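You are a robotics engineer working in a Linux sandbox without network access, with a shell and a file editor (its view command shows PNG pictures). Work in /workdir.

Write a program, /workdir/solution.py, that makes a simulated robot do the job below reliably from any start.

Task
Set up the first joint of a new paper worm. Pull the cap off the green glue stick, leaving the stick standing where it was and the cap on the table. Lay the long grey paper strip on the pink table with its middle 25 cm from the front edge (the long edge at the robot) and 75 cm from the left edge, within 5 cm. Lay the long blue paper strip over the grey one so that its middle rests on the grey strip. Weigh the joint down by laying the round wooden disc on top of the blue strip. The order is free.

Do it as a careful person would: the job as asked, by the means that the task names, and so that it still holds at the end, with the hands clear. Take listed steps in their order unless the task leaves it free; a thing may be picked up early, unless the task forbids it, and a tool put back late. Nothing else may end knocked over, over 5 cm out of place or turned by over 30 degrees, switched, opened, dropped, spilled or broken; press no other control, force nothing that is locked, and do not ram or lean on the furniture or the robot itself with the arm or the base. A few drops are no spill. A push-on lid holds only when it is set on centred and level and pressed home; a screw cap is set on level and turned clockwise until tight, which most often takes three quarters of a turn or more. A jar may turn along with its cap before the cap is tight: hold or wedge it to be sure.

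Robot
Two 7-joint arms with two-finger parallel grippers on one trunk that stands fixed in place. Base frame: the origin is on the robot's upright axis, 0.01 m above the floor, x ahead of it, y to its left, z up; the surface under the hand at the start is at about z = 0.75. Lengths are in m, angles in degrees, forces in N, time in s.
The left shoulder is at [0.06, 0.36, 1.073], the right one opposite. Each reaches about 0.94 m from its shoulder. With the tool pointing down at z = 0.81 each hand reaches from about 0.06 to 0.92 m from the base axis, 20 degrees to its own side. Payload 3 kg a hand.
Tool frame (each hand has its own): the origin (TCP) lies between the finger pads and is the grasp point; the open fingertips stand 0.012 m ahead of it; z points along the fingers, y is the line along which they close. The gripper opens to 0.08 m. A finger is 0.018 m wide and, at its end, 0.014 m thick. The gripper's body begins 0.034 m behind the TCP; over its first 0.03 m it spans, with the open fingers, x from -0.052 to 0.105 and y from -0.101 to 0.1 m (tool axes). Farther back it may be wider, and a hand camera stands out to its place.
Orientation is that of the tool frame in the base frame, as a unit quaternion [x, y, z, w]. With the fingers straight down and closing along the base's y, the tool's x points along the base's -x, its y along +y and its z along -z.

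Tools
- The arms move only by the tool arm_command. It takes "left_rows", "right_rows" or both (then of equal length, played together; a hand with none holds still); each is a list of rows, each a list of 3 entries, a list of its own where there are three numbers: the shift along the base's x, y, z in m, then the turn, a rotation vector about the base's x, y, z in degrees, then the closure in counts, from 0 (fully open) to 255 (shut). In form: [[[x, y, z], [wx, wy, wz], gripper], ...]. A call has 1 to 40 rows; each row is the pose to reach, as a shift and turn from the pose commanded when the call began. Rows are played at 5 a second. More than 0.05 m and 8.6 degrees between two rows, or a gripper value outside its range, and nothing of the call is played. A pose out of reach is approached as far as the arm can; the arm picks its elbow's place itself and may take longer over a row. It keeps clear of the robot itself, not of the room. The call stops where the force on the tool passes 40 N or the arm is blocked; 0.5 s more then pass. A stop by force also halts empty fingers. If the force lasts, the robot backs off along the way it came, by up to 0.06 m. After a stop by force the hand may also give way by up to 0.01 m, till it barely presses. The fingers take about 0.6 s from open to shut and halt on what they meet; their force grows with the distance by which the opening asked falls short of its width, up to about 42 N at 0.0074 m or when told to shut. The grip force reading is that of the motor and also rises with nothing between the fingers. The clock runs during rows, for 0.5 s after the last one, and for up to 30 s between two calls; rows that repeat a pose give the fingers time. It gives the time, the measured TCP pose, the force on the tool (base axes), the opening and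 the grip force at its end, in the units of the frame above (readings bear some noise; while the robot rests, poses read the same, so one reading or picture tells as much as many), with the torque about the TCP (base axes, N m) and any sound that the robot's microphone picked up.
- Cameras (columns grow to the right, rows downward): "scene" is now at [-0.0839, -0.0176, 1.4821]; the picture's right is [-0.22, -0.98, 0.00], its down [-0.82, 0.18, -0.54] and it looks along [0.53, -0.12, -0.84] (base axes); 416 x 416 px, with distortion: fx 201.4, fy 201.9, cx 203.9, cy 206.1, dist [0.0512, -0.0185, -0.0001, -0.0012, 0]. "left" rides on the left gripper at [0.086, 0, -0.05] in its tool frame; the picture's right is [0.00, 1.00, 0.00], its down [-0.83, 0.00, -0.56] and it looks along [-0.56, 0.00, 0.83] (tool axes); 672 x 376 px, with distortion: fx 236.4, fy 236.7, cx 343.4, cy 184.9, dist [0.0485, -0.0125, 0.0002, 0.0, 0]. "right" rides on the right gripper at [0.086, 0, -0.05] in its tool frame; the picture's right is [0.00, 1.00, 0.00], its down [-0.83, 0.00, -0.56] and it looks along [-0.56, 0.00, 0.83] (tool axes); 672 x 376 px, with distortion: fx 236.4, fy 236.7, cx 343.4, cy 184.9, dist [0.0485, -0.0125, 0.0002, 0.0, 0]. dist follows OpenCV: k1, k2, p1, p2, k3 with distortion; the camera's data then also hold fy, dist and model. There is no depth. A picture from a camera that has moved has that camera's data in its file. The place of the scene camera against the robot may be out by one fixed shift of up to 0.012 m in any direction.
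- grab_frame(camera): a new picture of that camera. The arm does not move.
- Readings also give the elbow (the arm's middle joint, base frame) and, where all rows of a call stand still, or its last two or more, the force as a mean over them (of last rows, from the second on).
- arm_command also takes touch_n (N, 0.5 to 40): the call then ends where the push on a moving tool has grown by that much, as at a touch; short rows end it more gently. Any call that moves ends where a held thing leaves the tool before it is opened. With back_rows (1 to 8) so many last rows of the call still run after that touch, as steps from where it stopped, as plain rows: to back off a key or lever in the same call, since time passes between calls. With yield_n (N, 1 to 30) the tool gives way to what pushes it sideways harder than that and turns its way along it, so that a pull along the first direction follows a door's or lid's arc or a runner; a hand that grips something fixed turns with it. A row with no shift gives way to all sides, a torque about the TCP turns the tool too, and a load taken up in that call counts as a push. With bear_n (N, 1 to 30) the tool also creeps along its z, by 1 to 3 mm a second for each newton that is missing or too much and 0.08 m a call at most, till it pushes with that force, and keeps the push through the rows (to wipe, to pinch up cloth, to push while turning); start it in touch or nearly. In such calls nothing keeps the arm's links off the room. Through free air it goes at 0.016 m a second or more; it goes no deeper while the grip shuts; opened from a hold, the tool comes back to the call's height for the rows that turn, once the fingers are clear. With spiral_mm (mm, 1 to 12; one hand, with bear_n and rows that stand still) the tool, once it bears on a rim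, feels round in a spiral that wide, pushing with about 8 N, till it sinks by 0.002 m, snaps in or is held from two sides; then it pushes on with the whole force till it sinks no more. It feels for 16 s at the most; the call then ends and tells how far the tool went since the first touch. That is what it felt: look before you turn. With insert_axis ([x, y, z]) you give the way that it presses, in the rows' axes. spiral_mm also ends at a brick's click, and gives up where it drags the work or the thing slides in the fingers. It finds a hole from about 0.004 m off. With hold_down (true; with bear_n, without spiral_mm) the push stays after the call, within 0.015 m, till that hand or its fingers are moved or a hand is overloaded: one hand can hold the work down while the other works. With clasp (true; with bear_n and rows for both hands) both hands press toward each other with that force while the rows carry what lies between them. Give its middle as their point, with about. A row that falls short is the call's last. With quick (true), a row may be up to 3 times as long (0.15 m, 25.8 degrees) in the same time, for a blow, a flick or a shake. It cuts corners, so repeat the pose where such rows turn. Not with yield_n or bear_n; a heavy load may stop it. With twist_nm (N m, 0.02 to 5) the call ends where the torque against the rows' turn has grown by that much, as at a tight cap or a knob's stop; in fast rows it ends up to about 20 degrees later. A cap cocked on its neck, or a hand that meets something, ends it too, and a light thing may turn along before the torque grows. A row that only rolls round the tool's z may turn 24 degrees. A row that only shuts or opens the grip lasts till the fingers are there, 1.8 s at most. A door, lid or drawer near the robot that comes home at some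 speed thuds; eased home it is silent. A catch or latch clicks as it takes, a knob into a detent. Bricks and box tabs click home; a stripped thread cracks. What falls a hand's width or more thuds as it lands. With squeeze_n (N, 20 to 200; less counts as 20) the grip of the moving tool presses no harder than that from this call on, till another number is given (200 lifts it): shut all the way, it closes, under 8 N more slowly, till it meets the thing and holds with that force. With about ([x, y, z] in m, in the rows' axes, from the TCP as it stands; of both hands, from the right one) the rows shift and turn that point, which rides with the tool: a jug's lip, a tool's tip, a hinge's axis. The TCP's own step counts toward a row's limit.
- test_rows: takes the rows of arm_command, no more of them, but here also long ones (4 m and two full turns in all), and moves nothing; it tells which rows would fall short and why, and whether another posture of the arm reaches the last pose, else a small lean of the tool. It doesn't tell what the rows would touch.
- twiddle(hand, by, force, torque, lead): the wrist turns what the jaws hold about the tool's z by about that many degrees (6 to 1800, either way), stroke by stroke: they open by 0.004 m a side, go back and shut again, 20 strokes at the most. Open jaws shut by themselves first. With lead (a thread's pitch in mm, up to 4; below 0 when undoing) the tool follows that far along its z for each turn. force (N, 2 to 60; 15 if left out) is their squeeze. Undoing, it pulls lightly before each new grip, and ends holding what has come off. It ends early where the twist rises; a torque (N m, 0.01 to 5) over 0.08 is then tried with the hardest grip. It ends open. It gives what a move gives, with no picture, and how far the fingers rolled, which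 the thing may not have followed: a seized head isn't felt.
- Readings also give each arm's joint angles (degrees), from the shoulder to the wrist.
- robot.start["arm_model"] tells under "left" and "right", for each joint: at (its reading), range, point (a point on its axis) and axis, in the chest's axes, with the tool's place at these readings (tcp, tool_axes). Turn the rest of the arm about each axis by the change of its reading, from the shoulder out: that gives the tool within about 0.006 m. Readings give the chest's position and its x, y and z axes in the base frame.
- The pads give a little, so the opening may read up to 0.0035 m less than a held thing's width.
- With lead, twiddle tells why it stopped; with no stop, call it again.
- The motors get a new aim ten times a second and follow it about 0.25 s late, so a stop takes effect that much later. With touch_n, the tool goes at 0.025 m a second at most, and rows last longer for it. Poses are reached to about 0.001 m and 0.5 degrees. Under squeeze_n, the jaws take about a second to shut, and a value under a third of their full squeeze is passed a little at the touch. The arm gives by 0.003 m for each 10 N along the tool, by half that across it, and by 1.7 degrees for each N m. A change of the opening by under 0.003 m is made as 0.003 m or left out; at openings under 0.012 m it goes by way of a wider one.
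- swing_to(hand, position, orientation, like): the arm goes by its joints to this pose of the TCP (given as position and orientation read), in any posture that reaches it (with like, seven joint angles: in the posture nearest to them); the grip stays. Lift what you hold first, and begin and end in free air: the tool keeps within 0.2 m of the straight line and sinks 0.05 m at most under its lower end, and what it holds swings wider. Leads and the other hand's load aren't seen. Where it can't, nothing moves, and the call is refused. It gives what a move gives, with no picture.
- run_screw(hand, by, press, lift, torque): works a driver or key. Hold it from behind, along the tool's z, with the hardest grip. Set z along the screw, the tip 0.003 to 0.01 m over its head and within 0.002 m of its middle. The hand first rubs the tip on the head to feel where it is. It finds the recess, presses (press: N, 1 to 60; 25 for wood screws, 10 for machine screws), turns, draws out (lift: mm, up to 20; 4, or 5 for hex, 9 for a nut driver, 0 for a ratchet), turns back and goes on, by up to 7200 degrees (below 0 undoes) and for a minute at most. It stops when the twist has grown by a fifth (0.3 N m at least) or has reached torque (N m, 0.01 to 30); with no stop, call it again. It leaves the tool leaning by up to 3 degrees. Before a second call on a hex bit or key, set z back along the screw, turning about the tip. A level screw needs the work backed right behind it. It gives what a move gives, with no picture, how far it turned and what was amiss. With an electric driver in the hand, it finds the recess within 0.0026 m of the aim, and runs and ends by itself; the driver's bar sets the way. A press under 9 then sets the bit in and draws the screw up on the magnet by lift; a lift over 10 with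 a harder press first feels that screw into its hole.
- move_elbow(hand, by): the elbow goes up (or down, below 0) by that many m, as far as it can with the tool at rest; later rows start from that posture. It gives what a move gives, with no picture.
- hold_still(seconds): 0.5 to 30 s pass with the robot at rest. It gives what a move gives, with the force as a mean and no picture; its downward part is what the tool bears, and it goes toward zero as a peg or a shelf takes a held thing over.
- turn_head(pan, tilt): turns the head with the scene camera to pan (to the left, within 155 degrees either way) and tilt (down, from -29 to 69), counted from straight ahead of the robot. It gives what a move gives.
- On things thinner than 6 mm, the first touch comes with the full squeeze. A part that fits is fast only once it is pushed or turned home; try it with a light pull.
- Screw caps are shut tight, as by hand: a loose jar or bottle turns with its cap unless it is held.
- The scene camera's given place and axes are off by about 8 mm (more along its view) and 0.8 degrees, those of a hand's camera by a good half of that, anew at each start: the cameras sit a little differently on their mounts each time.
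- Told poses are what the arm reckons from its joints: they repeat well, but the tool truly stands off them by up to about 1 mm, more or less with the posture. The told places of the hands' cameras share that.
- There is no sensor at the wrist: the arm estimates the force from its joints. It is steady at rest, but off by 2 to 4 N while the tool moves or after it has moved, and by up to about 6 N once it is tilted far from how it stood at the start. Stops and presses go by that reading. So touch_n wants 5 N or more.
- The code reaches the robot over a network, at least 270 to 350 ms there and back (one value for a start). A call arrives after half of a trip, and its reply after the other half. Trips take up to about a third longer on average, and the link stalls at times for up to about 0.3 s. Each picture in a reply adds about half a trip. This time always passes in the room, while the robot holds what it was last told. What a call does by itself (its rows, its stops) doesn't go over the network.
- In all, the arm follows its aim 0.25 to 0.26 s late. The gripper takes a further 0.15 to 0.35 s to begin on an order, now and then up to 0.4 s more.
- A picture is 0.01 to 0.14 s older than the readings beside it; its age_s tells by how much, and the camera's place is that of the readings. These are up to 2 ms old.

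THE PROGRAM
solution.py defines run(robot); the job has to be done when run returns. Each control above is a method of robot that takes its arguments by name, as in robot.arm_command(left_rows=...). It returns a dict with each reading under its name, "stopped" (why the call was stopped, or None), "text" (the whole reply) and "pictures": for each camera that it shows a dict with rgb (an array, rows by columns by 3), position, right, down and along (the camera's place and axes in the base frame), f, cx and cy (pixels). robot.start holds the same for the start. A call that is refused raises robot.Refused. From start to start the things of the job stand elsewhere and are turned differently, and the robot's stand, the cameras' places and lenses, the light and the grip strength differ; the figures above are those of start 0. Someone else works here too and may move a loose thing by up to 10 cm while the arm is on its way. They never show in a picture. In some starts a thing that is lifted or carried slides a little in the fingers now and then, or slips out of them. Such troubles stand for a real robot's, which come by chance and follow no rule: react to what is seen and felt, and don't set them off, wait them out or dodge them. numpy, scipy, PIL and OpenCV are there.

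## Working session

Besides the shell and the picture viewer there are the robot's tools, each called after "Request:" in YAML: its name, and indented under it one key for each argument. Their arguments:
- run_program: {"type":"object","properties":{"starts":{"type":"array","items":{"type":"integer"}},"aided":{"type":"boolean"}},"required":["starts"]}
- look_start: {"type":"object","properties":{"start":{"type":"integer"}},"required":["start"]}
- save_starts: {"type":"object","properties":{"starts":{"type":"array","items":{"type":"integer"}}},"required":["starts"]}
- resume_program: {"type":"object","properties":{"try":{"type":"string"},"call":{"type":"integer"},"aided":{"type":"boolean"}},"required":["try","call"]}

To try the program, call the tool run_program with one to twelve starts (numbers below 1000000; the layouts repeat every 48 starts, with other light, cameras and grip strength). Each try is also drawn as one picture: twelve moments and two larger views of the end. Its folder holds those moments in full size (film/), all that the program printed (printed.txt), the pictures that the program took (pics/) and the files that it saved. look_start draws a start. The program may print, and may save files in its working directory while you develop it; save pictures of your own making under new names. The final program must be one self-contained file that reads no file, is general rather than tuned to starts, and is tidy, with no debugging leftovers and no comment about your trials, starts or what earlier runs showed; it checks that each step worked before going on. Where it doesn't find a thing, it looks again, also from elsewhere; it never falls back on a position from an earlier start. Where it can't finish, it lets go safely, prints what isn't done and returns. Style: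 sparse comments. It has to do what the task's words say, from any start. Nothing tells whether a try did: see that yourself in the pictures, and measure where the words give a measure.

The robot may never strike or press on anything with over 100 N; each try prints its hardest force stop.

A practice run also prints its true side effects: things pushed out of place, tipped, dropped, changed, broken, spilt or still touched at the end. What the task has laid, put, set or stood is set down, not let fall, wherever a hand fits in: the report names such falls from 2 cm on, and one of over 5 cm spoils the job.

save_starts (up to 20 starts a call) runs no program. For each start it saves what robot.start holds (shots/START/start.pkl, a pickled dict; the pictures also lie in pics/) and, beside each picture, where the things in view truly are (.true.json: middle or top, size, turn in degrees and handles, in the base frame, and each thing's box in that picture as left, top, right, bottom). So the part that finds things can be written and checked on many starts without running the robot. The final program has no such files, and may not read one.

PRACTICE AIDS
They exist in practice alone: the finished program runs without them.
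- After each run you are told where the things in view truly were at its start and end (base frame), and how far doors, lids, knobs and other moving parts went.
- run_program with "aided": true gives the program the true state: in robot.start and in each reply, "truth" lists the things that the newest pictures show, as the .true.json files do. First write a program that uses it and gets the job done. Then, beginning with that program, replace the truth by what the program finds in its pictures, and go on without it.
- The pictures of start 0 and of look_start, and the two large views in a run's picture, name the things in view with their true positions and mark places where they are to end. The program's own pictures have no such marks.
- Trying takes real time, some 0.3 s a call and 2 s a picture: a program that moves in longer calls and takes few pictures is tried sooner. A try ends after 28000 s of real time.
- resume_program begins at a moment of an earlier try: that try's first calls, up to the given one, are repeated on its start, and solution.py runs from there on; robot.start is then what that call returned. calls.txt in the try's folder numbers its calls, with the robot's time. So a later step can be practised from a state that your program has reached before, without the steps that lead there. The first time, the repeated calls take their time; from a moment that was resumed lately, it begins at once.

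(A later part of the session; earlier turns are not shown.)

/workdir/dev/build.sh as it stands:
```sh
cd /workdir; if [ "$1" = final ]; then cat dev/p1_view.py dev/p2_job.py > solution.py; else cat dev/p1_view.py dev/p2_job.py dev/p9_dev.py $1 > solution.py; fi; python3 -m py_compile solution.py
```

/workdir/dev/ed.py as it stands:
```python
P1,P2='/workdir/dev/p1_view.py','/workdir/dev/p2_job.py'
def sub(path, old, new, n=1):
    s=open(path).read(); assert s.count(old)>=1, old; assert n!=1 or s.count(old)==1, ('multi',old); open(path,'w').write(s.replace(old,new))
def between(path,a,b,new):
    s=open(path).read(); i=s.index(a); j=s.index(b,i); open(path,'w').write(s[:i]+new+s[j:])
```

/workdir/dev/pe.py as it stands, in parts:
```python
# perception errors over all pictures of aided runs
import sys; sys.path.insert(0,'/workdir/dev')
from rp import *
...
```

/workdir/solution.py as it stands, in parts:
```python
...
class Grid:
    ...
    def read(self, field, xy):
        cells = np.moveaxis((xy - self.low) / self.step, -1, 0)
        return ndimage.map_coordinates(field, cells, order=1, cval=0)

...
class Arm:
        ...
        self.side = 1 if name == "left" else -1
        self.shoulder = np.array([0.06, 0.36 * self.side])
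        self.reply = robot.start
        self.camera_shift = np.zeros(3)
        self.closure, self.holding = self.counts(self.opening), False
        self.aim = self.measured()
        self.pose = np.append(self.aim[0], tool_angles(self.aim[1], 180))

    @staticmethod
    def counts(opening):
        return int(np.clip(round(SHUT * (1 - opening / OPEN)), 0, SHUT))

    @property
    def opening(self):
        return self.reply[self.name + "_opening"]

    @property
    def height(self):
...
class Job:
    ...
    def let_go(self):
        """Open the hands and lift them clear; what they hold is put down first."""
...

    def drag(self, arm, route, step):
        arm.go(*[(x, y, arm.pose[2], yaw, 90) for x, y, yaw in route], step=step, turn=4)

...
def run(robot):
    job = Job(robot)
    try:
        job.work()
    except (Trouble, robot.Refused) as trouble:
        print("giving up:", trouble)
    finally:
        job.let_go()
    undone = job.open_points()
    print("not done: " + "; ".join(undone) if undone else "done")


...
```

Request:
run_program:
  starts: [76,78,75,64,49,52,55,58]
  aided: true

```text
start 76: the program ran to its end; ended at 278 s after 138 calls; force stops 0; side effects: none; picture: runs/017_start76/film.png
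truly, at the start (base frame, m): glue stick middle [0.653, -0.318, 0.803], turned -96.0 degrees; paper strip middle [0.795, 0.122, 0.761], its own corners [[0.937, 0.078, 0.761], [0.665, 0.194, 0.764], [0.654, 0.166, 0.763], [0.926, 0.051, 0.761]], 100% lying open; pink craft table top [0.715, -0.003, 0.76], turned -96.0 degrees; paper strip middle [0.717, -0.149, 0.76], its own corners [[0.821, -0.041, 0.761], [0.598, -0.239, 0.76], [0.614, -0.258, 0.76], [0.837, -0.06, 0.761]], 100% lying open; wooden disc middle [0.444, -0.035, 0.763], turned 122.0 degrees; glue cap middle [0.653, -0.318, 0.834], turned -96.0 degrees; paper circle middle [0.58, -0.392, 0.76], its own corners [[0.563, -0.371, 0.76], [0.56, -0.409, 0.76], [0.597, -0.412, 0.76], [0.601, -0.374, 0.76]], 100% lying open; paper slip middle [0.559, -0.51, 0.76], its own corners [[0.523, -0.456, 0.76], [0.52, -0.561, 0.76], [0.594, -0.563, 0.76], [0.597, -0.459, 0.76]], 100% lying open; glue stick knob middle [0.653, -0.318, 0.766], turned to -0.0 degrees (shut 0.0, open 360.0); mixing dish middle [0.693, -0.523, 0.771], turned -96.0 degrees; paint brush middle [0.768, -0.434, 0.763], turned -2.0 degrees; paint brush middle [0.777, -0.397, 0.763], turned -14.0 degrees; jar cap middle [0.794, -0.228, 0.794], turned -96.0 degrees; googly eye middle [0.817, -0.554, 0.765], turned 44.0 degrees; jar cap middle [0.789, -0.197, 0.794], turned -96.0 degrees; paint jar middle [0.794, -0.228, 0.779], turned -96.0 degrees
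truly, at the end (base frame, m): glue stick middle [0.653, -0.318, 0.803], turned -96.0 degrees; paper strip middle [0.514, -0.001, 0.76], its own corners [[0.643, -0.075, 0.761], [0.403, 0.098, 0.762], [0.386, 0.073, 0.762], [0.627, -0.099, 0.761]], 100% lying open; pink craft table top [0.715, -0.003, 0.76], turned -96.0 degrees; paper strip middle [0.516, -0.001, 0.76], its own corners [[0.593, 0.127, 0.761], [0.42, -0.115, 0.761], [0.44, -0.131, 0.76], [0.613, 0.112, 0.761]], 100% lying open; wooden disc middle [0.516, -0.005, 0.763], turned 155.0 degrees; glue middle [0.653, -0.318, 0.806], slid to -0.0 (shut 0.0, open 0.004); paper circle middle [0.58, -0.392, 0.76], its own corners [[0.563, -0.371, 0.76], [0.56, -0.409, 0.76], [0.597, -0.412, 0.76], [0.601, -0.374, 0.76]], 100% lying open; paper slip middle [0.559, -0.51, 0.76], its own corners [[0.523, -0.456, 0.76], [0.52, -0.561, 0.76], [0.594, -0.563, 0.76], [0.597, -0.459, 0.76]], 100% lying open; glue stick knob middle [0.653, -0.318, 0.766], turned to 0.0 degrees (shut 0.0, open 360.0); mixing dish middle [0.693, -0.523, 0.771], turned -96.0 degrees; glue cap middle [0.598, -0.248, 0.771], turned -103.0 degrees; paint brush middle [0.768, -0.434, 0.763], turned -2.0 degrees; paint brush middle [0.777, -0.397, 0.763], turned -14.0 degrees; jar cap middle [0.794, -0.228, 0.794], turned -96.0 degrees; googly eye middle [0.817, -0.554, 0.765], turned 44.0 degrees; paint jar middle [0.794, -0.228, 0.779], turned -96.0 degrees
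truly, parts that move: glue stick knob turns from 0 (shut) to 360 (open) degrees: -0 at the start, -0 to -0 on the way, 0 at the end; peg's sprung half turns from 0 (shut) to 14 (open) degrees: -0 at the start, -0 to -0 on the way, -0 at the end; peg's sprung half turns from 0 (shut) to 14 (open) degrees: -0 at the start, -0 to -0 on the way, -0 at the end; peg's sprung half turns from 0 (shut) to 14 (open) degrees: -0 at the start, -0 to -0 on the way, -0 at the end; glue slides from 0 (shut) to 4 (open) mm: 0 at the start, 0 to 0 on the way, -0 at the end
done

start 78: the program ran to its end; ended at 268 s after 136 calls; force stops 0; side effects: none; picture: runs/017_start78/film.png
truly, at the start (base frame, m): glue stick middle [0.686, -0.24, 0.801], turned -91.0 degrees; paper strip middle [0.789, 0.211, 0.759], its own corners [[0.934, 0.18, 0.759], [0.653, 0.272, 0.762], [0.644, 0.243, 0.761], [0.926, 0.152, 0.759]], 100% lying open; pink craft table top [0.719, 0.08, 0.758], turned -91.0 degrees; paper strip middle [0.735, -0.066, 0.758], its own corners [[0.829, 0.051, 0.759], [0.625, -0.165, 0.758], [0.642, -0.184, 0.758], [0.847, 0.034, 0.759]], 100% lying open; wooden disc middle [0.422, -0.145, 0.761], turned -84.0 degrees; glue cap middle [0.686, -0.24, 0.832], turned -91.0 degrees; paper circle middle [0.62, -0.319, 0.758], its own corners [[0.602, -0.3, 0.758], [0.601, -0.338, 0.758], [0.639, -0.338, 0.758], [0.64, -0.3, 0.758]], 100% lying open; glue stick knob middle [0.686, -0.24, 0.764], turned to -0.0 degrees (shut 0.0, open 360.0); paper slip middle [0.609, -0.439, 0.758], its own corners [[0.569, -0.389, 0.758], [0.575, -0.494, 0.758], [0.649, -0.489, 0.758], [0.643, -0.384, 0.758]], 100% lying open; jar cap middle [0.819, -0.137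, 0.792], turned -91.0 degrees; jar cap middle [0.811, -0.107, 0.792], turned -91.0 degrees; mixing dish middle [0.744, -0.44, 0.769], turned -91.0 degrees; paint brush middle [0.816, -0.307, 0.761], turned -9.0 degrees; paint jar middle [0.819, -0.137, 0.777], turned -91.0 degrees; jar cap middle [0.837, -0.083, 0.792], turned -91.0 degrees; paint jar middle [0.811, -0.107, 0.777], turned -91.0 degrees
truly, at the end (base frame, m): glue stick middle [0.685, -0.24, 0.801], turned -91.0 degrees; paper strip middle [0.519, 0.074, 0.758], its own corners [[0.647, 0.0, 0.759], [0.408, 0.174, 0.76], [0.391, 0.149, 0.76], [0.631, -0.024, 0.759]], 100% lying open; pink craft table top [0.719, 0.08, 0.758], turned -91.0 degrees; paper strip middle [0.521, 0.075, 0.758], its own corners [[0.599, 0.203, 0.759], [0.423, -0.037, 0.758], [0.443, -0.053, 0.759], [0.619, 0.188, 0.759]], 100% lying open; wooden disc middle [0.52, 0.076, 0.761], turned -90.0 degrees; paper slip middle [0.609, -0.439, 0.758], its own corners [[0.569, -0.389, 0.758], [0.575, -0.494, 0.758], [0.649, -0.489, 0.758], [0.643, -0.384, 0.758]], 100% lying open; paper circle middle [0.62, -0.319, 0.758], its own corners [[0.602, -0.3, 0.758], [0.601, -0.338, 0.758], [0.639, -0.338, 0.758], [0.64, -0.3, 0.758]], 100% lying open; glue middle [0.685, -0.24, 0.804], slid to -0.0 (shut 0.0, open 0.004); mixing dish middle [0.744, -0.44, 0.769], turned -91.0 degrees; glue stick knob middle [0.685, -0.24, 0.764], turned to 0.0 degrees (shut 0.0, open 360.0); paint brush middle [0.811, -0.345, 0.761], turned 3.0 degrees; glue cap middle [0.66, -0.166, 0.769], turned -96.0 degrees; paint brush middle [0.816, -0.307, 0.761], turned -9.0 degrees; googly eye middle [0.87, -0.46, 0.763], turned 49.0 degrees; googly eye middle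 [0.874, -0.498, 0.763], turned 119.0 degrees; small tray middle [0.884, -0.472, 0.765], turned -91.0 degrees
truly, parts that move: glue stick knob turns from 0 (shut) to 360 (open) degrees: -0 at the start, -0 to -0 on the way, 0 at the end; peg's sprung half turns from 0 (shut) to 14 (open) degrees: -0 at the start, -0 to -0 on the way, -0 at the end; peg's sprung half turns from 0 (shut) to 14 (open) degrees: -0 at the start, -0 to -0 on the way, -0 at the end; peg's sprung half turns from 0 (shut) to 14 (open) degrees: -0 at the start, -0 to -0 on the way, -0 at the end; glue slides from 0 (shut) to 4 (open) mm: -0 at the start, -0 to -0 on the way, -0 at the end
the disc slipped out
done

start 75: the program ran to its end; ended at 239 s after 118 calls; force stops 0; side effects: none; picture: runs/017_start75/film.png
truly, at the start (base frame, m): glue stick middle [0.648, -0.236, 0.799], turned -94.0 degrees; paper strip middle [0.775, 0.209, 0.757], its own corners [[0.918, 0.17, 0.757], [0.642, 0.277, 0.76], [0.632, 0.249, 0.759], [0.908, 0.143, 0.757]], 100% lying open; pink craft table top [0.699, 0.082, 0.756], turned -94.0 degrees; paper strip middle [0.707, -0.065, 0.757], its own corners [[0.806, 0.047, 0.757], [0.591, -0.158, 0.757], [0.608, -0.177, 0.757], [0.823, 0.029, 0.757]], 100% lying open; wooden disc middle [0.42, -0.203, 0.759], turned -110.0 degrees; glue cap middle [0.648, -0.236, 0.83], turned -94.0 degrees; paper circle middle [0.578, -0.312, 0.756], its own corners [[0.561, -0.291, 0.756], [0.558, -0.329, 0.756], [0.596, -0.332, 0.756], [0.599, -0.294, 0.756]], 100% lying open; paper slip middle [0.561, -0.431, 0.756], its own corners [[0.524, -0.378, 0.756], [0.524, -0.483, 0.756], [0.598, -0.483, 0.756], [0.598, -0.378, 0.756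]], 100% lying open; glue stick knob middle [0.648, -0.236, 0.762], turned to -0.0 degrees (shut 0.0, open 360.0); pen cap middle [0.598, 0.444, 0.762], turned -175.0 degrees; peg's sprung half middle [0.695, 0.467, 0.767], turned to -0.0 degrees (shut 0.0, open 14.0); clothes peg middle [0.693, 0.473, 0.761], turned -74.0 degrees; mixing dish middle [0.696, -0.439, 0.767], turned -94.0 degrees; felt pen middle [0.592, 0.498, 0.762], turned -175.0 degrees; jar cap middle [0.807, -0.087, 0.79], turned -94.0 degrees; jar cap middle [0.78, -0.11, 0.79], turned -94.0 degrees
truly, at the end (base frame, m): glue stick middle [0.648, -0.236, 0.799], turned -94.0 degrees; paper strip middle [0.499, 0.106, 0.757], its own corners [[0.623, 0.025, 0.757], [0.393, 0.212, 0.758], [0.375, 0.188, 0.758], [0.605, 0.002, 0.757]], 100% lying open; pink craft table top [0.699, 0.082, 0.756], turned -94.0 degrees; paper strip middle [0.503, 0.106, 0.757], its own corners [[0.588, 0.23, 0.757], [0.399, -0.001, 0.757], [0.419, -0.018, 0.757], [0.607, 0.213, 0.757]], 100% lying open; wooden disc middle [0.499, 0.104, 0.76], turned -148.0 degrees; paper slip middle [0.561, -0.431, 0.756], its own corners [[0.524, -0.378, 0.756], [0.524, -0.483, 0.756], [0.598, -0.483, 0.756], [0.598, -0.378, 0.756]], 100% lying open; mixing dish middle [0.696, -0.439, 0.767], turned -94.0 degrees; paper circle middle [0.578, -0.312, 0.756], its own corners [[0.561, -0.291, 0.756], [0.558, -0.329, 0.756], [0.596, -0.332, 0.756], [0.599, -0.294, 0.756]], 100% lying open; glue middle [0.648, -0.236, 0.802], slid to -0.0 (shut 0.0, open 0.004); glue stick knob middle [0.648, -0.236, 0.762], turned to 0.0 degrees (shut 0.0, open 360.0); paint brush middle [0.768, -0.347, 0.76], turned 0.0 degrees; paint brush middle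 [0.775, -0.31, 0.76], turned -12.0 degrees; googly eye middle [0.82, -0.465, 0.761], turned 46.0 degrees; googly eye middle [0.822, -0.503, 0.761], turned 116.0 degrees; glue cap middle [0.623, -0.155, 0.768], turned -94.0 degrees; small tray middle [0.833, -0.478, 0.763], turned -94.0 degrees
truly, parts that move: glue stick knob turns from 0 (shut) to 360 (open) degrees: -0 at the start, -0 to -0 on the way, 0 at the end; peg's sprung half turns from 0 (shut) to 14 (open) degrees: -0 at the start, -0 to -0 on the way, -0 at the end; peg's sprung half turns from 0 (shut) to 14 (open) degrees: -0 at the start, -0 to -0 on the way, -0 at the end; peg's sprung half turns from 0 (shut) to 14 (open) degrees: -0 at the start, -0 to -0 on the way, -0 at the end; glue slides from 0 (shut) to 4 (open) mm: -0 at the start, -0 to -0 on the way, -0 at the end
done

start 64: the program ran to its end; ended at 306 s after 157 calls; force stops 0; side effects: none; picture: runs/017_start64/film.png
truly, at the start (base frame, m): glue stick middle [0.671, -0.274, 0.806], turned -86.0 degrees; paper strip middle [0.735, 0.184, 0.764], its own corners [[0.882, 0.165, 0.764], [0.594, 0.233, 0.767], [0.588, 0.203, 0.766], [0.876, 0.137, 0.764]], 100% lying open; pink craft table top [0.677, 0.047, 0.763], turned -86.0 degrees; paper strip middle [0.705, -0.097, 0.764], its own corners [[0.788, 0.028, 0.764], [0.603, -0.205, 0.764], [0.623, -0.222, 0.764], [0.808, 0.012, 0.764]], 100% lying open; wooden disc middle [0.492, 0.003, 0.766], turned -104.0 degrees; glue cap middle [0.671, -0.274, 0.837], turned -86.0 degrees; paper circle middle [0.612, -0.359, 0.763], its own corners [[0.592, -0.341, 0.763], [0.595, -0.379, 0.763], [0.633, -0.376, 0.763], [0.63, -0.338, 0.763]],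 100% lying open; glue stick knob middle [0.671, -0.274, 0.769], turned to -0.0 degrees (shut 0.0, open 360.0); paper slip middle [0.611, -0.479, 0.763], its own corners [[0.567, -0.433, 0.763], [0.582, -0.537, 0.763], [0.655, -0.526, 0.763], [0.64, -0.422, 0.763]], 100% lying open; pen cap middle [0.527, 0.392, 0.769], turned -167.0 degrees; peg's sprung half middle [0.621, 0.428, 0.774], turned to -0.0 degrees (shut 0.0, open 14.0); clothes peg middle [0.618, 0.434, 0.768], turned -66.0 degrees; felt pen middle [0.515, 0.445, 0.769], turned -167.0 degrees; jar cap middle [0.794, -0.161, 0.797], turned -86.0 degrees; jar cap middle [0.784, -0.132, 0.797], turned -86.0 degrees; mixing dish middle [0.746, -0.469, 0.774], turned -86.0 degrees
truly, at the end (base frame, m): glue stick middle [0.672, -0.274, 0.806], turned -86.0 degrees; paper strip middle [0.475, 0.024, 0.764], its own corners [[0.615, -0.025, 0.764], [0.347, 0.101, 0.765], [0.335, 0.073, 0.765], [0.603, -0.052, 0.764]], 100% lying open; pink craft table top [0.677, 0.047, 0.763], turned -86.0 degrees; paper strip middle [0.477, 0.025, 0.764], its own corners [[0.53, 0.165, 0.764], [0.402, -0.104, 0.764], [0.424, -0.116, 0.764], [0.552, 0.154, 0.764]], 100% lying open; wooden disc middle [0.477, 0.026, 0.767], turned -133.0 degrees; paper slip middle [0.611, -0.479, 0.763], its own corners [[0.567, -0.433, 0.763], [0.582, -0.537, 0.763], [0.655, -0.526, 0.763], [0.64, -0.422, 0.763]], 100% lying open; paper circle middle [0.612, -0.359, 0.763], its own corners [[0.592, -0.341, 0.763], [0.595, -0.379, 0.763], [0.633, -0.376, 0.763], [0.63, -0.338, 0.763]], 100% lying open; glue middle [0.672, -0.274, 0.809], slid to -0.0 (shut 0.0, open 0.004); mixing dish middle [0.746, -0.469, 0.774], turned -86.0 degrees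; glue stick knob middle [0.672, -0.274, 0.769], turned to 0.0 degrees (shut 0.0, open 360.0); glue cap middle [0.647, -0.199, 0.775], turned -75.0 degrees; paint brush middle [0.804, -0.368, 0.767], turned 8.0 degrees; paint brush middle [0.806, -0.33, 0.767], turned -4.0 degrees; pen cap middle [0.527, 0.392, 0.769], turned -167.0 degrees; googly eye middle [0.873, -0.478, 0.768], turned 54.0 degrees; jar cap middle [0.794, -0.161, 0.797], turned -86.0 degrees
truly, parts that move: glue stick knob turns from 0 (shut) to 360 (open) degrees: -0 at the start, -0 to -0 on the way, 0 at the end; peg's sprung half turns from 0 (shut) to 14 (open) degrees: -0 at the start, -0 to -0 on the way, -0 at the end; peg's sprung half turns from 0 (shut) to 14 (open) degrees: -0 at the start, -0 to -0 on the way, -0 at the end; peg's sprung half turns from 0 (shut) to 14 (open) degrees: -0 at the start, -0 to -0 on the way, -0 at the end; stapler head turns from 4 (shut) to 0 (open) degrees: 4 at the start, 4 to 4 on the way, 4 at the end; staple magazine turns from 0 (shut) to 7 (open) degrees: 7 at the start, 7 to 7 on the way, 7 at the end; lamp head turns from -20 (shut) to 70 (open) degrees: 27.6 at the start, 27.6 to 27.6 on the way, 27.6 at the end; glue slides from 0 (shut) to 4 (open) mm: -0 at the start, -0 to -0 on the way, -0 at the end
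trouble: the disc is not between the fingers
done

start 49: the program ran to its end; ended at 252 s after 123 calls; force stops 0; side effects: none; picture: runs/017_start49/film.png
truly, at the start (base frame, m): glue stick middle [0.661, -0.273, 0.803], turned -95.0 degrees; paper strip middle [0.795, 0.169, 0.761], its own corners [[0.938, 0.128, 0.761], [0.664, 0.239, 0.764], [0.653, 0.211, 0.763], [0.927, 0.1, 0.761]], 100% lying open; pink craft table top [0.717, 0.043, 0.76], turned -95.0 degrees; paper strip middle [0.722, -0.103, 0.76], its own corners [[0.824, 0.007, 0.761], [0.605, -0.195, 0.761], [0.621, -0.214, 0.761], [0.84, -0.012, 0.761]], 100% lying open; wooden disc middle [0.305, -0.159, 0.763], turned 122.0 degrees; glue cap middle [0.661, -0.273, 0.834], turned -95.0 degrees; paper circle middle [0.589, -0.348, 0.76], its own corners [[0.572, -0.327, 0.76], [0.569, -0.365, 0.76], [0.607, -0.368, 0.76], [0.61, -0.331, 0.76]], 100% lying open; paper slip middle [0.57, -0.467, 0.76], its own corners [[0.533, -0.414, 0.76], [0.532, -0.519, 0.76], [0.606, -0.52, 0.76], [0.607, -0.415, 0.76]], 100% lying open; glue stick knob middle [0.661, -0.273, 0.766], turned to -0.0 degrees (shut 0.0, open 360.0); pen cap middle [0.623, 0.407, 0.766], turned -176.0 degrees; peg's sprung half middle [0.72, 0.428, 0.771], turned to -0.0 degrees (shut 0.0, open 14.0); clothes peg middle [0.719, 0.434, 0.764], turned -75.0 degrees; mixing dish middle [0.704, -0.478, 0.771], turned -95.0 degrees; felt pen middle [0.618, 0.461, 0.766], turned -176.0 degrees; paint brush middle [0.786, -0.35, 0.764], turned -13.0 degrees; paint brush middle [0.778, -0.387, 0.764], turned -1.0 degrees
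truly, at the end (base frame, m): glue stick middle [0.661, -0.274, 0.803], turned -95.0 degrees; paper strip middle [0.515, 0.056, 0.76], its own corners [[0.638, -0.028, 0.761], [0.411, 0.163, 0.762], [0.393, 0.139, 0.762], [0.62, -0.05, 0.761]], 100% lying open; pink craft table top [0.717, 0.043, 0.76], turned -95.0 degrees; paper strip middle [0.513, 0.056, 0.76], its own corners [[0.601, 0.177, 0.761], [0.407, -0.049, 0.761], [0.426, -0.066, 0.761], [0.62, 0.161, 0.761]], 100% lying open; wooden disc middle [0.515, 0.059, 0.763], turned 87.0 degrees; paper slip middle [0.57, -0.467, 0.76], its own corners [[0.533, -0.414, 0.76], [0.532, -0.519, 0.76], [0.606, -0.52, 0.76], [0.607, -0.415, 0.76]], 100% lying open; glue middle [0.661, -0.274, 0.806], slid to -0.0 (shut 0.0, open 0.004); paper circle middle [0.589, -0.348, 0.76], its own corners [[0.572, -0.327, 0.76], [0.569, -0.365, 0.76], [0.607, -0.368, 0.76], [0.61, -0.331, 0.76]], 100% lying open; mixing dish middle [0.704, -0.478, 0.771], turned -95.0 degrees; glue stick knob middle [0.661, -0.274, 0.766], turned to 0.0 degrees (shut 0.0, open 360.0); paint brush middle [0.778, -0.387, 0.764], turned -1.0 degrees; glue cap middle [0.637, -0.199, 0.771], turned -98.0 degrees; paint brush middle [0.786, -0.35, 0.764], turned -13.0 degrees; googly eye middle [0.828, -0.506, 0.765], turned 45.0 degrees; googly eye middle [0.829, -0.544, 0.765], turned 115.0 degrees; small tray middle [0.841, -0.519, 0.767], turned -95.0 degrees
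truly, parts that move: glue stick knob turns from 0 (shut) to 360 (open) degrees: -0 at the start, -0 to -0 on the way, 0 at the end; peg's sprung half turns from 0 (shut) to 14 (open) degrees: -0 at the start, -0 to -0 on the way, -0 at the end; peg's sprung half turns from 0 (shut) to 14 (open) degrees: -0 at the start, -0 to -0 on the way, -0 at the end; peg's sprung half turns from 0 (shut) to 14 (open) degrees: -0 at the start, -0 to -0 on the way, -0 at the end; stapler head turns from 4 (shut) to 0 (open) degrees: 4 at the start, 4 to 4 on the way, 4 at the end; glue slides from 0 (shut) to 4 (open) mm: -0 at the start, -0 to -0 on the way, -0 at the end
done

start 52: the program ran to its end; ended at 247 s after 122 calls; force stops 0; side effects: none; picture: runs/017_start52/film.png
truly, at the start (base frame, m): glue stick middle [0.646, -0.262, 0.81], turned -92.0 degrees; paper strip middle [0.761, 0.187, 0.768], its own corners [[0.905, 0.151, 0.768], [0.626, 0.251, 0.771], [0.617, 0.222, 0.77], [0.896, 0.124, 0.768]], 100% lying open; pink craft table top [0.688, 0.057, 0.767], turned -92.0 degrees; paper strip middle [0.7, -0.089, 0.768], its own corners [[0.796, 0.026, 0.768], [0.587, -0.186, 0.768], [0.604, -0.204, 0.768], [0.814, 0.008, 0.768]], 100% lying open; wooden disc middle [0.562, -0.247, 0.77], turned 144.0 degrees; glue cap middle [0.646, -0.262, 0.841], turned -92.0 degrees; paper circle middle [0.578, -0.339, 0.767], its own corners [[0.56, -0.32, 0.767], [0.559, -0.358, 0.767], [0.597, -0.359, 0.767], [0.598, -0.321, 0.767]], 100% lying open; glue stick knob middle [0.646, -0.262, 0.773], turned to -0.0 degrees (shut 0.0, open 360.0); paper slip middle [0.564, -0.459, 0.767], its own corners [[0.525, -0.408, 0.767], [0.529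, -0.513, 0.767], [0.603, -0.51, 0.767], [0.599, -0.405, 0.767]], 100% lying open; mixing dish middle [0.699, -0.464, 0.778], turned -92.0 degrees; jar cap middle [0.801, -0.109, 0.801], turned -92.0 degrees; jar cap middle [0.774, -0.132, 0.801], turned -92.0 degrees; paint brush middle [0.775, -0.332, 0.771], turned -10.0 degrees; paint brush middle [0.768, -0.37, 0.771], turned 2.0 degrees; paint jar middle [0.801, -0.109, 0.786], turned -92.0 degrees; paint jar middle [0.774, -0.132, 0.786], turned -92.0 degrees
truly, at the end (base frame, m): glue stick middle [0.646, -0.262, 0.81], turned -92.0 degrees; paper strip middle [0.488, 0.059, 0.767], its own corners [[0.622, -0.004, 0.768], [0.369, 0.149, 0.769], [0.354, 0.123, 0.769], [0.607, -0.029, 0.768]], 100% lying open; pink craft table top [0.688, 0.057, 0.767], turned -92.0 degrees; paper strip middle [0.489, 0.058, 0.767], its own corners [[0.558, 0.191, 0.768], [0.4, -0.061, 0.768], [0.421, -0.076, 0.768], [0.579, 0.177, 0.768]], 100% lying open; wooden disc middle [0.488, 0.057, 0.771], turned 129.0 degrees; paper slip middle [0.564, -0.459, 0.767], its own corners [[0.525, -0.408, 0.767], [0.529, -0.513, 0.767], [0.603, -0.51, 0.767], [0.599, -0.405, 0.767]], 100% lying open; glue middle [0.646, -0.262, 0.813], slid to -0.0 (shut 0.0, open 0.004); paper circle middle [0.578, -0.339, 0.767], its own corners [[0.56, -0.32, 0.767], [0.559, -0.358, 0.767], [0.597, -0.359, 0.767], [0.598, -0.321, 0.767]], 100% lying open; mixing dish middle [0.699, -0.464, 0.778], turned -92.0 degrees; glue stick knob middle [0.646, -0.262, 0.773], turned to 0.0 degrees (shut 0.0, open 360.0); paint brush middle [0.768, -0.37, 0.771], turned 2.0 degrees; paint brush middle [0.775, -0.332, 0.771], turned -10.0 degrees; glue cap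 middle [0.626, -0.175, 0.778], turned -99.0 degrees; googly eye middle [0.824, -0.486, 0.772], turned 48.0 degrees; googly eye middle [0.827, -0.524, 0.772], turned 118.0 degrees; small tray middle [0.838, -0.499, 0.774], turned -92.0 degrees
truly, parts that move: glue stick knob turns from 0 (shut) to 360 (open) degrees: -0 at the start, -0 to -0 on the way, 0 at the end; peg's sprung half turns from 0 (shut) to 14 (open) degrees: -0 at the start, -0 to -0 on the way, -0 at the end; peg's sprung half turns from 0 (shut) to 14 (open) degrees: -0 at the start, -0 to -0 on the way, -0 at the end; peg's sprung half turns from 0 (shut) to 14 (open) degrees: -0 at the start, -0 to -0 on the way, -0 at the end; stapler head turns from 4 (shut) to 0 (open) degrees: 4 at the start, 4 to 4 on the way, 4 at the end; glue slides from 0 (shut) to 4 (open) mm: -0 at the start, -0 to -0 on the way, -0 at the end
done

start 55: the program ran to its end; ended at 240 s after 123 calls; force stops 0; side effects: none; picture: runs/017_start55/film.png
truly, at the start (base frame, m): glue stick middle [0.628, -0.164, 0.801], turned -88.0 degrees; paper strip middle [0.708, 0.292, 0.759], its own corners [[0.855, 0.267, 0.759], [0.569, 0.345, 0.762], [0.562, 0.316, 0.761], [0.848, 0.239, 0.759]], 100% lying open; pink craft table top [0.645, 0.157, 0.758], turned -88.0 degrees; paper strip middle [0.668, 0.012, 0.758], its own corners [[0.756, 0.134, 0.759], [0.563, -0.093, 0.758], [0.581, -0.11, 0.758], [0.775, 0.117, 0.759]], 100% lying open; wooden disc middle [0.312, -0.154, 0.761], turned -131.0 degrees; glue cap middle [0.628, -0.164, 0.832], turned -88.0 degrees; glue stick knob middle [0.628, -0.164, 0.764], turned to -0.0 degrees (shut 0.0, open 360.0); paper circle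 middle [0.566, -0.246, 0.758], its own corners [[0.546, -0.228, 0.758], [0.548, -0.266, 0.758], [0.586, -0.265, 0.758], [0.584, -0.227, 0.758]], 100% lying open; paper slip middle [0.561, -0.367, 0.758], its own corners [[0.518, -0.319, 0.758], [0.53, -0.423, 0.758], [0.603, -0.415, 0.758], [0.592, -0.311, 0.758]], 100% lying open; mixing dish middle [0.696, -0.361, 0.769], turned -88.0 degrees; paint brush middle [0.761, -0.225, 0.761], turned -6.0 degrees; paint brush middle [0.758, -0.263, 0.761], turned 6.0 degrees; jar cap middle [0.755, -0.055, 0.792], turned -88.0 degrees; jar cap middle [0.746, -0.025, 0.792], turned -88.0 degrees; paint jar middle [0.755, -0.055, 0.777], turned -88.0 degrees; jar cap middle [0.77, 0.0, 0.792], turned -88.0 degrees
truly, at the end (base frame, m): glue stick middle [0.629, -0.164, 0.801], turned -88.0 degrees; paper strip middle [0.445, 0.156, 0.758], its own corners [[0.576, 0.088, 0.759], [0.329, 0.25, 0.76], [0.313, 0.225, 0.76], [0.561, 0.063, 0.759]], 100% lying open; pink craft table top [0.645, 0.157, 0.758], turned -88.0 degrees; paper strip middle [0.447, 0.157, 0.758], its own corners [[0.518, 0.289, 0.759], [0.356, 0.039, 0.758], [0.377, 0.024, 0.759], [0.539, 0.274, 0.759]], 100% lying open; wooden disc middle [0.446, 0.157, 0.761], turned -124.0 degrees; paper slip middle [0.561, -0.367, 0.758], its own corners [[0.518, -0.319, 0.758], [0.53, -0.423, 0.758], [0.603, -0.415, 0.758], [0.592, -0.311, 0.758]], 100% lying open; mixing dish middle [0.696, -0.361, 0.769], turned -88.0 degrees; paper circle middle [0.566, -0.246, 0.758], its own corners [[0.546, -0.228, 0.758], [0.548, -0.266, 0.758], [0.586, -0.265, 0.758], [0.584, -0.227, 0.758]], 100% lying open; glue middle [0.629, -0.164, 0.804], slid to -0.0 (shut 0.0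, open 0.004); googly eye middle [0.822, -0.375, 0.763], turned 52.0 degrees; paint brush middle [0.758, -0.263, 0.761], turned 6.0 degrees; googly eye middle [0.828, -0.412, 0.763], turned 122.0 degrees; small tray middle [0.837, -0.386, 0.765], turned -88.0 degrees; glue stick knob middle [0.629, -0.164, 0.764], turned to 0.0 degrees (shut 0.0, open 360.0); paint brush middle [0.761, -0.225, 0.761], turned -6.0 degrees; googly eye middle [0.853, -0.387, 0.763], turned -18.0 degrees
truly, parts that move: glue stick knob turns from 0 (shut) to 360 (open) degrees: -0 at the start, -0 to -0 on the way, 0 at the end; peg's sprung half turns from 0 (shut) to 14 (open) degrees: -0 at the start, -0 to -0 on the way, -0 at the end; peg's sprung half turns from 0 (shut) to 14 (open) degrees: -0 at the start, -0 to -0 on the way, -0 at the end; peg's sprung half turns from 0 (shut) to 14 (open) degrees: -0 at the start, -0 to -0 on the way, -0 at the end; stapler head turns from 4 (shut) to 0 (open) degrees: 4 at the start, 4 to 4 on the way, 4 at the end; glue slides from 0 (shut) to 4 (open) mm: -0 at the start, -0 to -0 on the way, -0 at the end
done

start 58: the program ran to its end; ended at 316 s after 156 calls; force stops 0; side effects: none; picture: runs/017_start58/film.png
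truly, at the start (base frame, m): glue stick middle [0.707, -0.251, 0.794], turned -94.0 degrees; paper strip middle [0.84, 0.192, 0.752], its own corners [[0.983, 0.151, 0.752], [0.708, 0.261, 0.755], [0.698, 0.233, 0.754], [0.973, 0.123, 0.752]], 100% lying open; pink craft table top [0.762, 0.065, 0.751], turned -94.0 degrees; paper strip middle [0.768, -0.081, 0.752], its own corners [[0.869, 0.029, 0.752], [0.651, -0.173, 0.752], [0.667, -0.192, 0.752], [0.886, 0.011, 0.752]], 100% lying open; wooden disc middle [0.569, -0.16, 0.754], turned 83.0 degrees; glue cap middle [0.707, -0.251, 0.825], turned -94.0 degrees; paper circle middle [0.636, -0.326, 0.751], its own corners [[0.619, -0.306, 0.751], [0.616, -0.343, 0.751], [0.654, -0.346, 0.751], [0.657, -0.309, 0.751]], 100% lying open; glue stick knob middle [0.707, -0.251, 0.757], turned to -0.0 degrees (shut 0.0, open 360.0); paper slip middle [0.617, -0.445, 0.751], its own corners [[0.58, -0.392, 0.751], [0.579, -0.497, 0.751], [0.653, -0.498, 0.751], [0.654, -0.393, 0.751]], 100% lying open; mixing dish middle [0.751, -0.455, 0.762], turned -94.0 degrees; jar cap middle [0.846, -0.158, 0.785], turned -94.0 degrees; jar cap middle [0.84, -0.128, 0.785], turned -94.0 degrees; paint brush middle [0.832, -0.327, 0.755], turned -12.0 degrees; paint jar middle [0.846, -0.158, 0.771], turned -94.0 degrees; paint brush middle [0.825, -0.365, 0.755], turned 0.0 degrees; paint jar middle [0.84, -0.128, 0.771], turned -94.0 degrees
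truly, at the end (base frame, m): glue stick middle [0.707, -0.251, 0.794], turned -94.0 degrees; paper strip middle [0.564, 0.074, 0.752], its own corners [[0.686, -0.01, 0.752], [0.461, 0.181, 0.753], [0.442, 0.158, 0.753], [0.668, -0.033, 0.752]], 100% lying open; pink craft table top [0.762, 0.065, 0.751], turned -94.0 degrees; paper strip middle [0.565, 0.074, 0.752], its own corners [[0.653, 0.195, 0.752], [0.458, -0.03, 0.752], [0.477, -0.048, 0.752], [0.672, 0.178, 0.752]], 100% lying open; wooden disc middle [0.564, 0.076, 0.755], turned 66.0 degrees; paper slip middle [0.617, -0.445, 0.751], its own corners [[0.58, -0.392, 0.751], [0.579, -0.497, 0.751], [0.653, -0.498, 0.751], [0.654, -0.393, 0.751]], 100% lying open; paper circle middle [0.636, -0.326, 0.751], its own corners [[0.619, -0.306, 0.751], [0.616, -0.343, 0.751], [0.654, -0.346, 0.751], [0.657, -0.309, 0.751]], 100% lying open; glue middle [0.707, -0.251, 0.797], slid to -0.0 (shut 0.0, open 0.004); mixing dish middle [0.751, -0.455, 0.762], turned -94.0 degrees; glue stick knob middle [0.707, -0.251, 0.757], turned to 0.0 degrees (shut 0.0, open 360.0); glue cap middle [0.672, -0.177, 0.763], turned -97.0 degrees; paint brush middle [0.825, -0.365, 0.755], turned 0.0 degrees; paint brush middle [0.832, -0.327, 0.755], turned -12.0 degrees; googly eye middle [0.876, -0.483, 0.756], turned 46.0 degrees; googly eye middle [0.877, -0.521, 0.756], turned 116.0 degrees; small tray middle [0.889, -0.496, 0.758], turned -94.0 degrees
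truly, parts that move: glue stick knob turns from 0 (shut) to 360 (open) degrees: -0 at the start, -0 to -0 on the way, 0 at the end; peg's sprung half turns from 0 (shut) to 14 (open) degrees: -0 at the start, -0 to -0 on the way, -0 at the end; peg's sprung half turns from 0 (shut) to 14 (open) degrees: -0 at the start, -0 to -0 on the way, -0 at the end; stapler head turns from 4 (shut) to 0 (open) degrees: 4 at the start, 4 to 4 on the way, 4 at the end; peg's sprung half turns from 0 (shut) to 14 (open) degrees: -0 at the start, -0 to -0 on the way, -0 at the end; staple magazine turns from 0 (shut) to 7 (open) degrees: 7 at the start, 7 to 7 on the way, 7 at the end; glue slides from 0 (shut) to 4 (open) mm: -0 at the start, -0 to -0 on the way, -0 at the end
trouble: the disc is not between the fingers
the disc slipped out
done
```

```bash
cd /workdir && python3 - <<'E'
import sys; sys.path.insert(0,'/workdir/dev')
from ed import *
sub(P2,'''    except (Trouble, robot.Refused) as trouble:
        print("giving up:", trouble)
    finally:
        job.let_go()
''','''    except Exception as trouble:
        print("giving up:", trouble)
    job.let_go()
''')
E
sh dev/build.sh final; python3 - <<'E'
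import ast,re
src=open('/workdir/solution.py').read(); t=ast.parse(src)
names=set()
for n in ast.walk(t):
    if isinstance(n,(ast.FunctionDef,ast.ClassDef)): names.add(n.name)
    if isinstance(n,ast.Name) and isinstance(n.ctx,ast.Store): names.add(n.id)
    if isinstance(n,ast.Attribute) and isinstance(n.ctx,ast.Store): names.add(n.attr)
    if isinstance(n,ast.alias): names.add((n.asname or n.name))
print('once only:',[n for n in names if len(re.findall(r'\b'+n+r'\b',src))<2])
for f in ast.walk(t):
    if isinstance(f,ast.FunctionDef):
        st={n.id for n in ast.walk(f) if isinstance(n,ast.Name) and isinstance(n.ctx,ast.Store)}|{a.arg for a in f.args.args}
        ld={n.id for n in ast.walk(f) if isinstance(n,ast.Name) and isinstance(n.ctx,ast.Load)}
        if st-ld-{'_'}: print(f.name,st-ld-{'_'})
print('long:',[(i+1,len(l)) for i,l in enumerate(src.split('\n')) if len(l)>120], len(src.split('\n')))
print([l.strip() for l in src.split('\n') if '#' in l and '-----' not in l])
print(re.findall(r'.*(?:open\(|truth|pickle|import ).*',src))
E
for r in runs/017_*; do grep -v snapshot $r/log.txt | awk -v r=$r '/^[0-9]/{st=$3; n=$1} /TRUE (grey|blue)/{ if (st ~ /put_down|pick|uncap|centre_on/) print r,n,st,$2,$3,$4}'; done; python3 dev/pe.py runs/017_* | tail -1
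```

```text
once only: []
drag {'self'}
long: [] 1256
['JOINT_HEIGHT = 0.002  # two strips lying loosely; pressed together they creep', "PAD = np.array([0.001, 0.045, 0.002])  # where an open finger's pad appears, in the tool frame", 'EASY_REACH = (0.33, 0.73)  # level distance from the shoulder, fingers down', 'SKIM = 0.0014  # fingertips that touch paper drag it along', "PRESS_DEPTH = 0.005  # the arm's give turns this into about 10 N", 'ARCH_OPENING = 0.072  # any tighter would crease the paper', "RUN_UP = 0.185  # from the grey strip's middle to where the blue one is arched", 'PARKING = {"left": 0.42, "right": 0.66}  # from the table\'s middle', "# outlines seen from above, as circles (toward the hand's camera, aside, radius)", "# the best view has the last word, so that neighbours share one camera's error", '# a place is free if any camera sees bare table through it', '# getting about', '# looking', '# only the pads are dark in the pictures from both heights', '# the strips', '# the round things', '# the glue stick', '# the whole']
['from collections import namedtuple', 'from functools import cached_property', 'import cv2', 'import numpy as np', 'from scipy import ndimage', 'from scipy.optimize import least_squares', 'from scipy.spatial.transform import Rotation']
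324 [2.5 5.7 9.9]
```

```bash
cd /workdir && python3 - <<'E'
import sys; sys.path.insert(0,'/workdir/dev')
from ed import *
sub(P2,'    def drag(self, arm, route, step):','    @staticmethod\n    def drag(arm, route, step):')
E
sh dev/build.sh final; tail -12 solution.py; cp solution.py dev/final_a.py
```

```text
        self.persist(self.advance_joint, self.joint_done, 3)


def run(robot):
    job = Job(robot)
    try:
        job.work()
    except Exception as trouble:
        print("giving up:", trouble)
    job.let_go()
    undone = job.open_points()
    print("not done: " + "; ".join(undone) if undone else "done")
```

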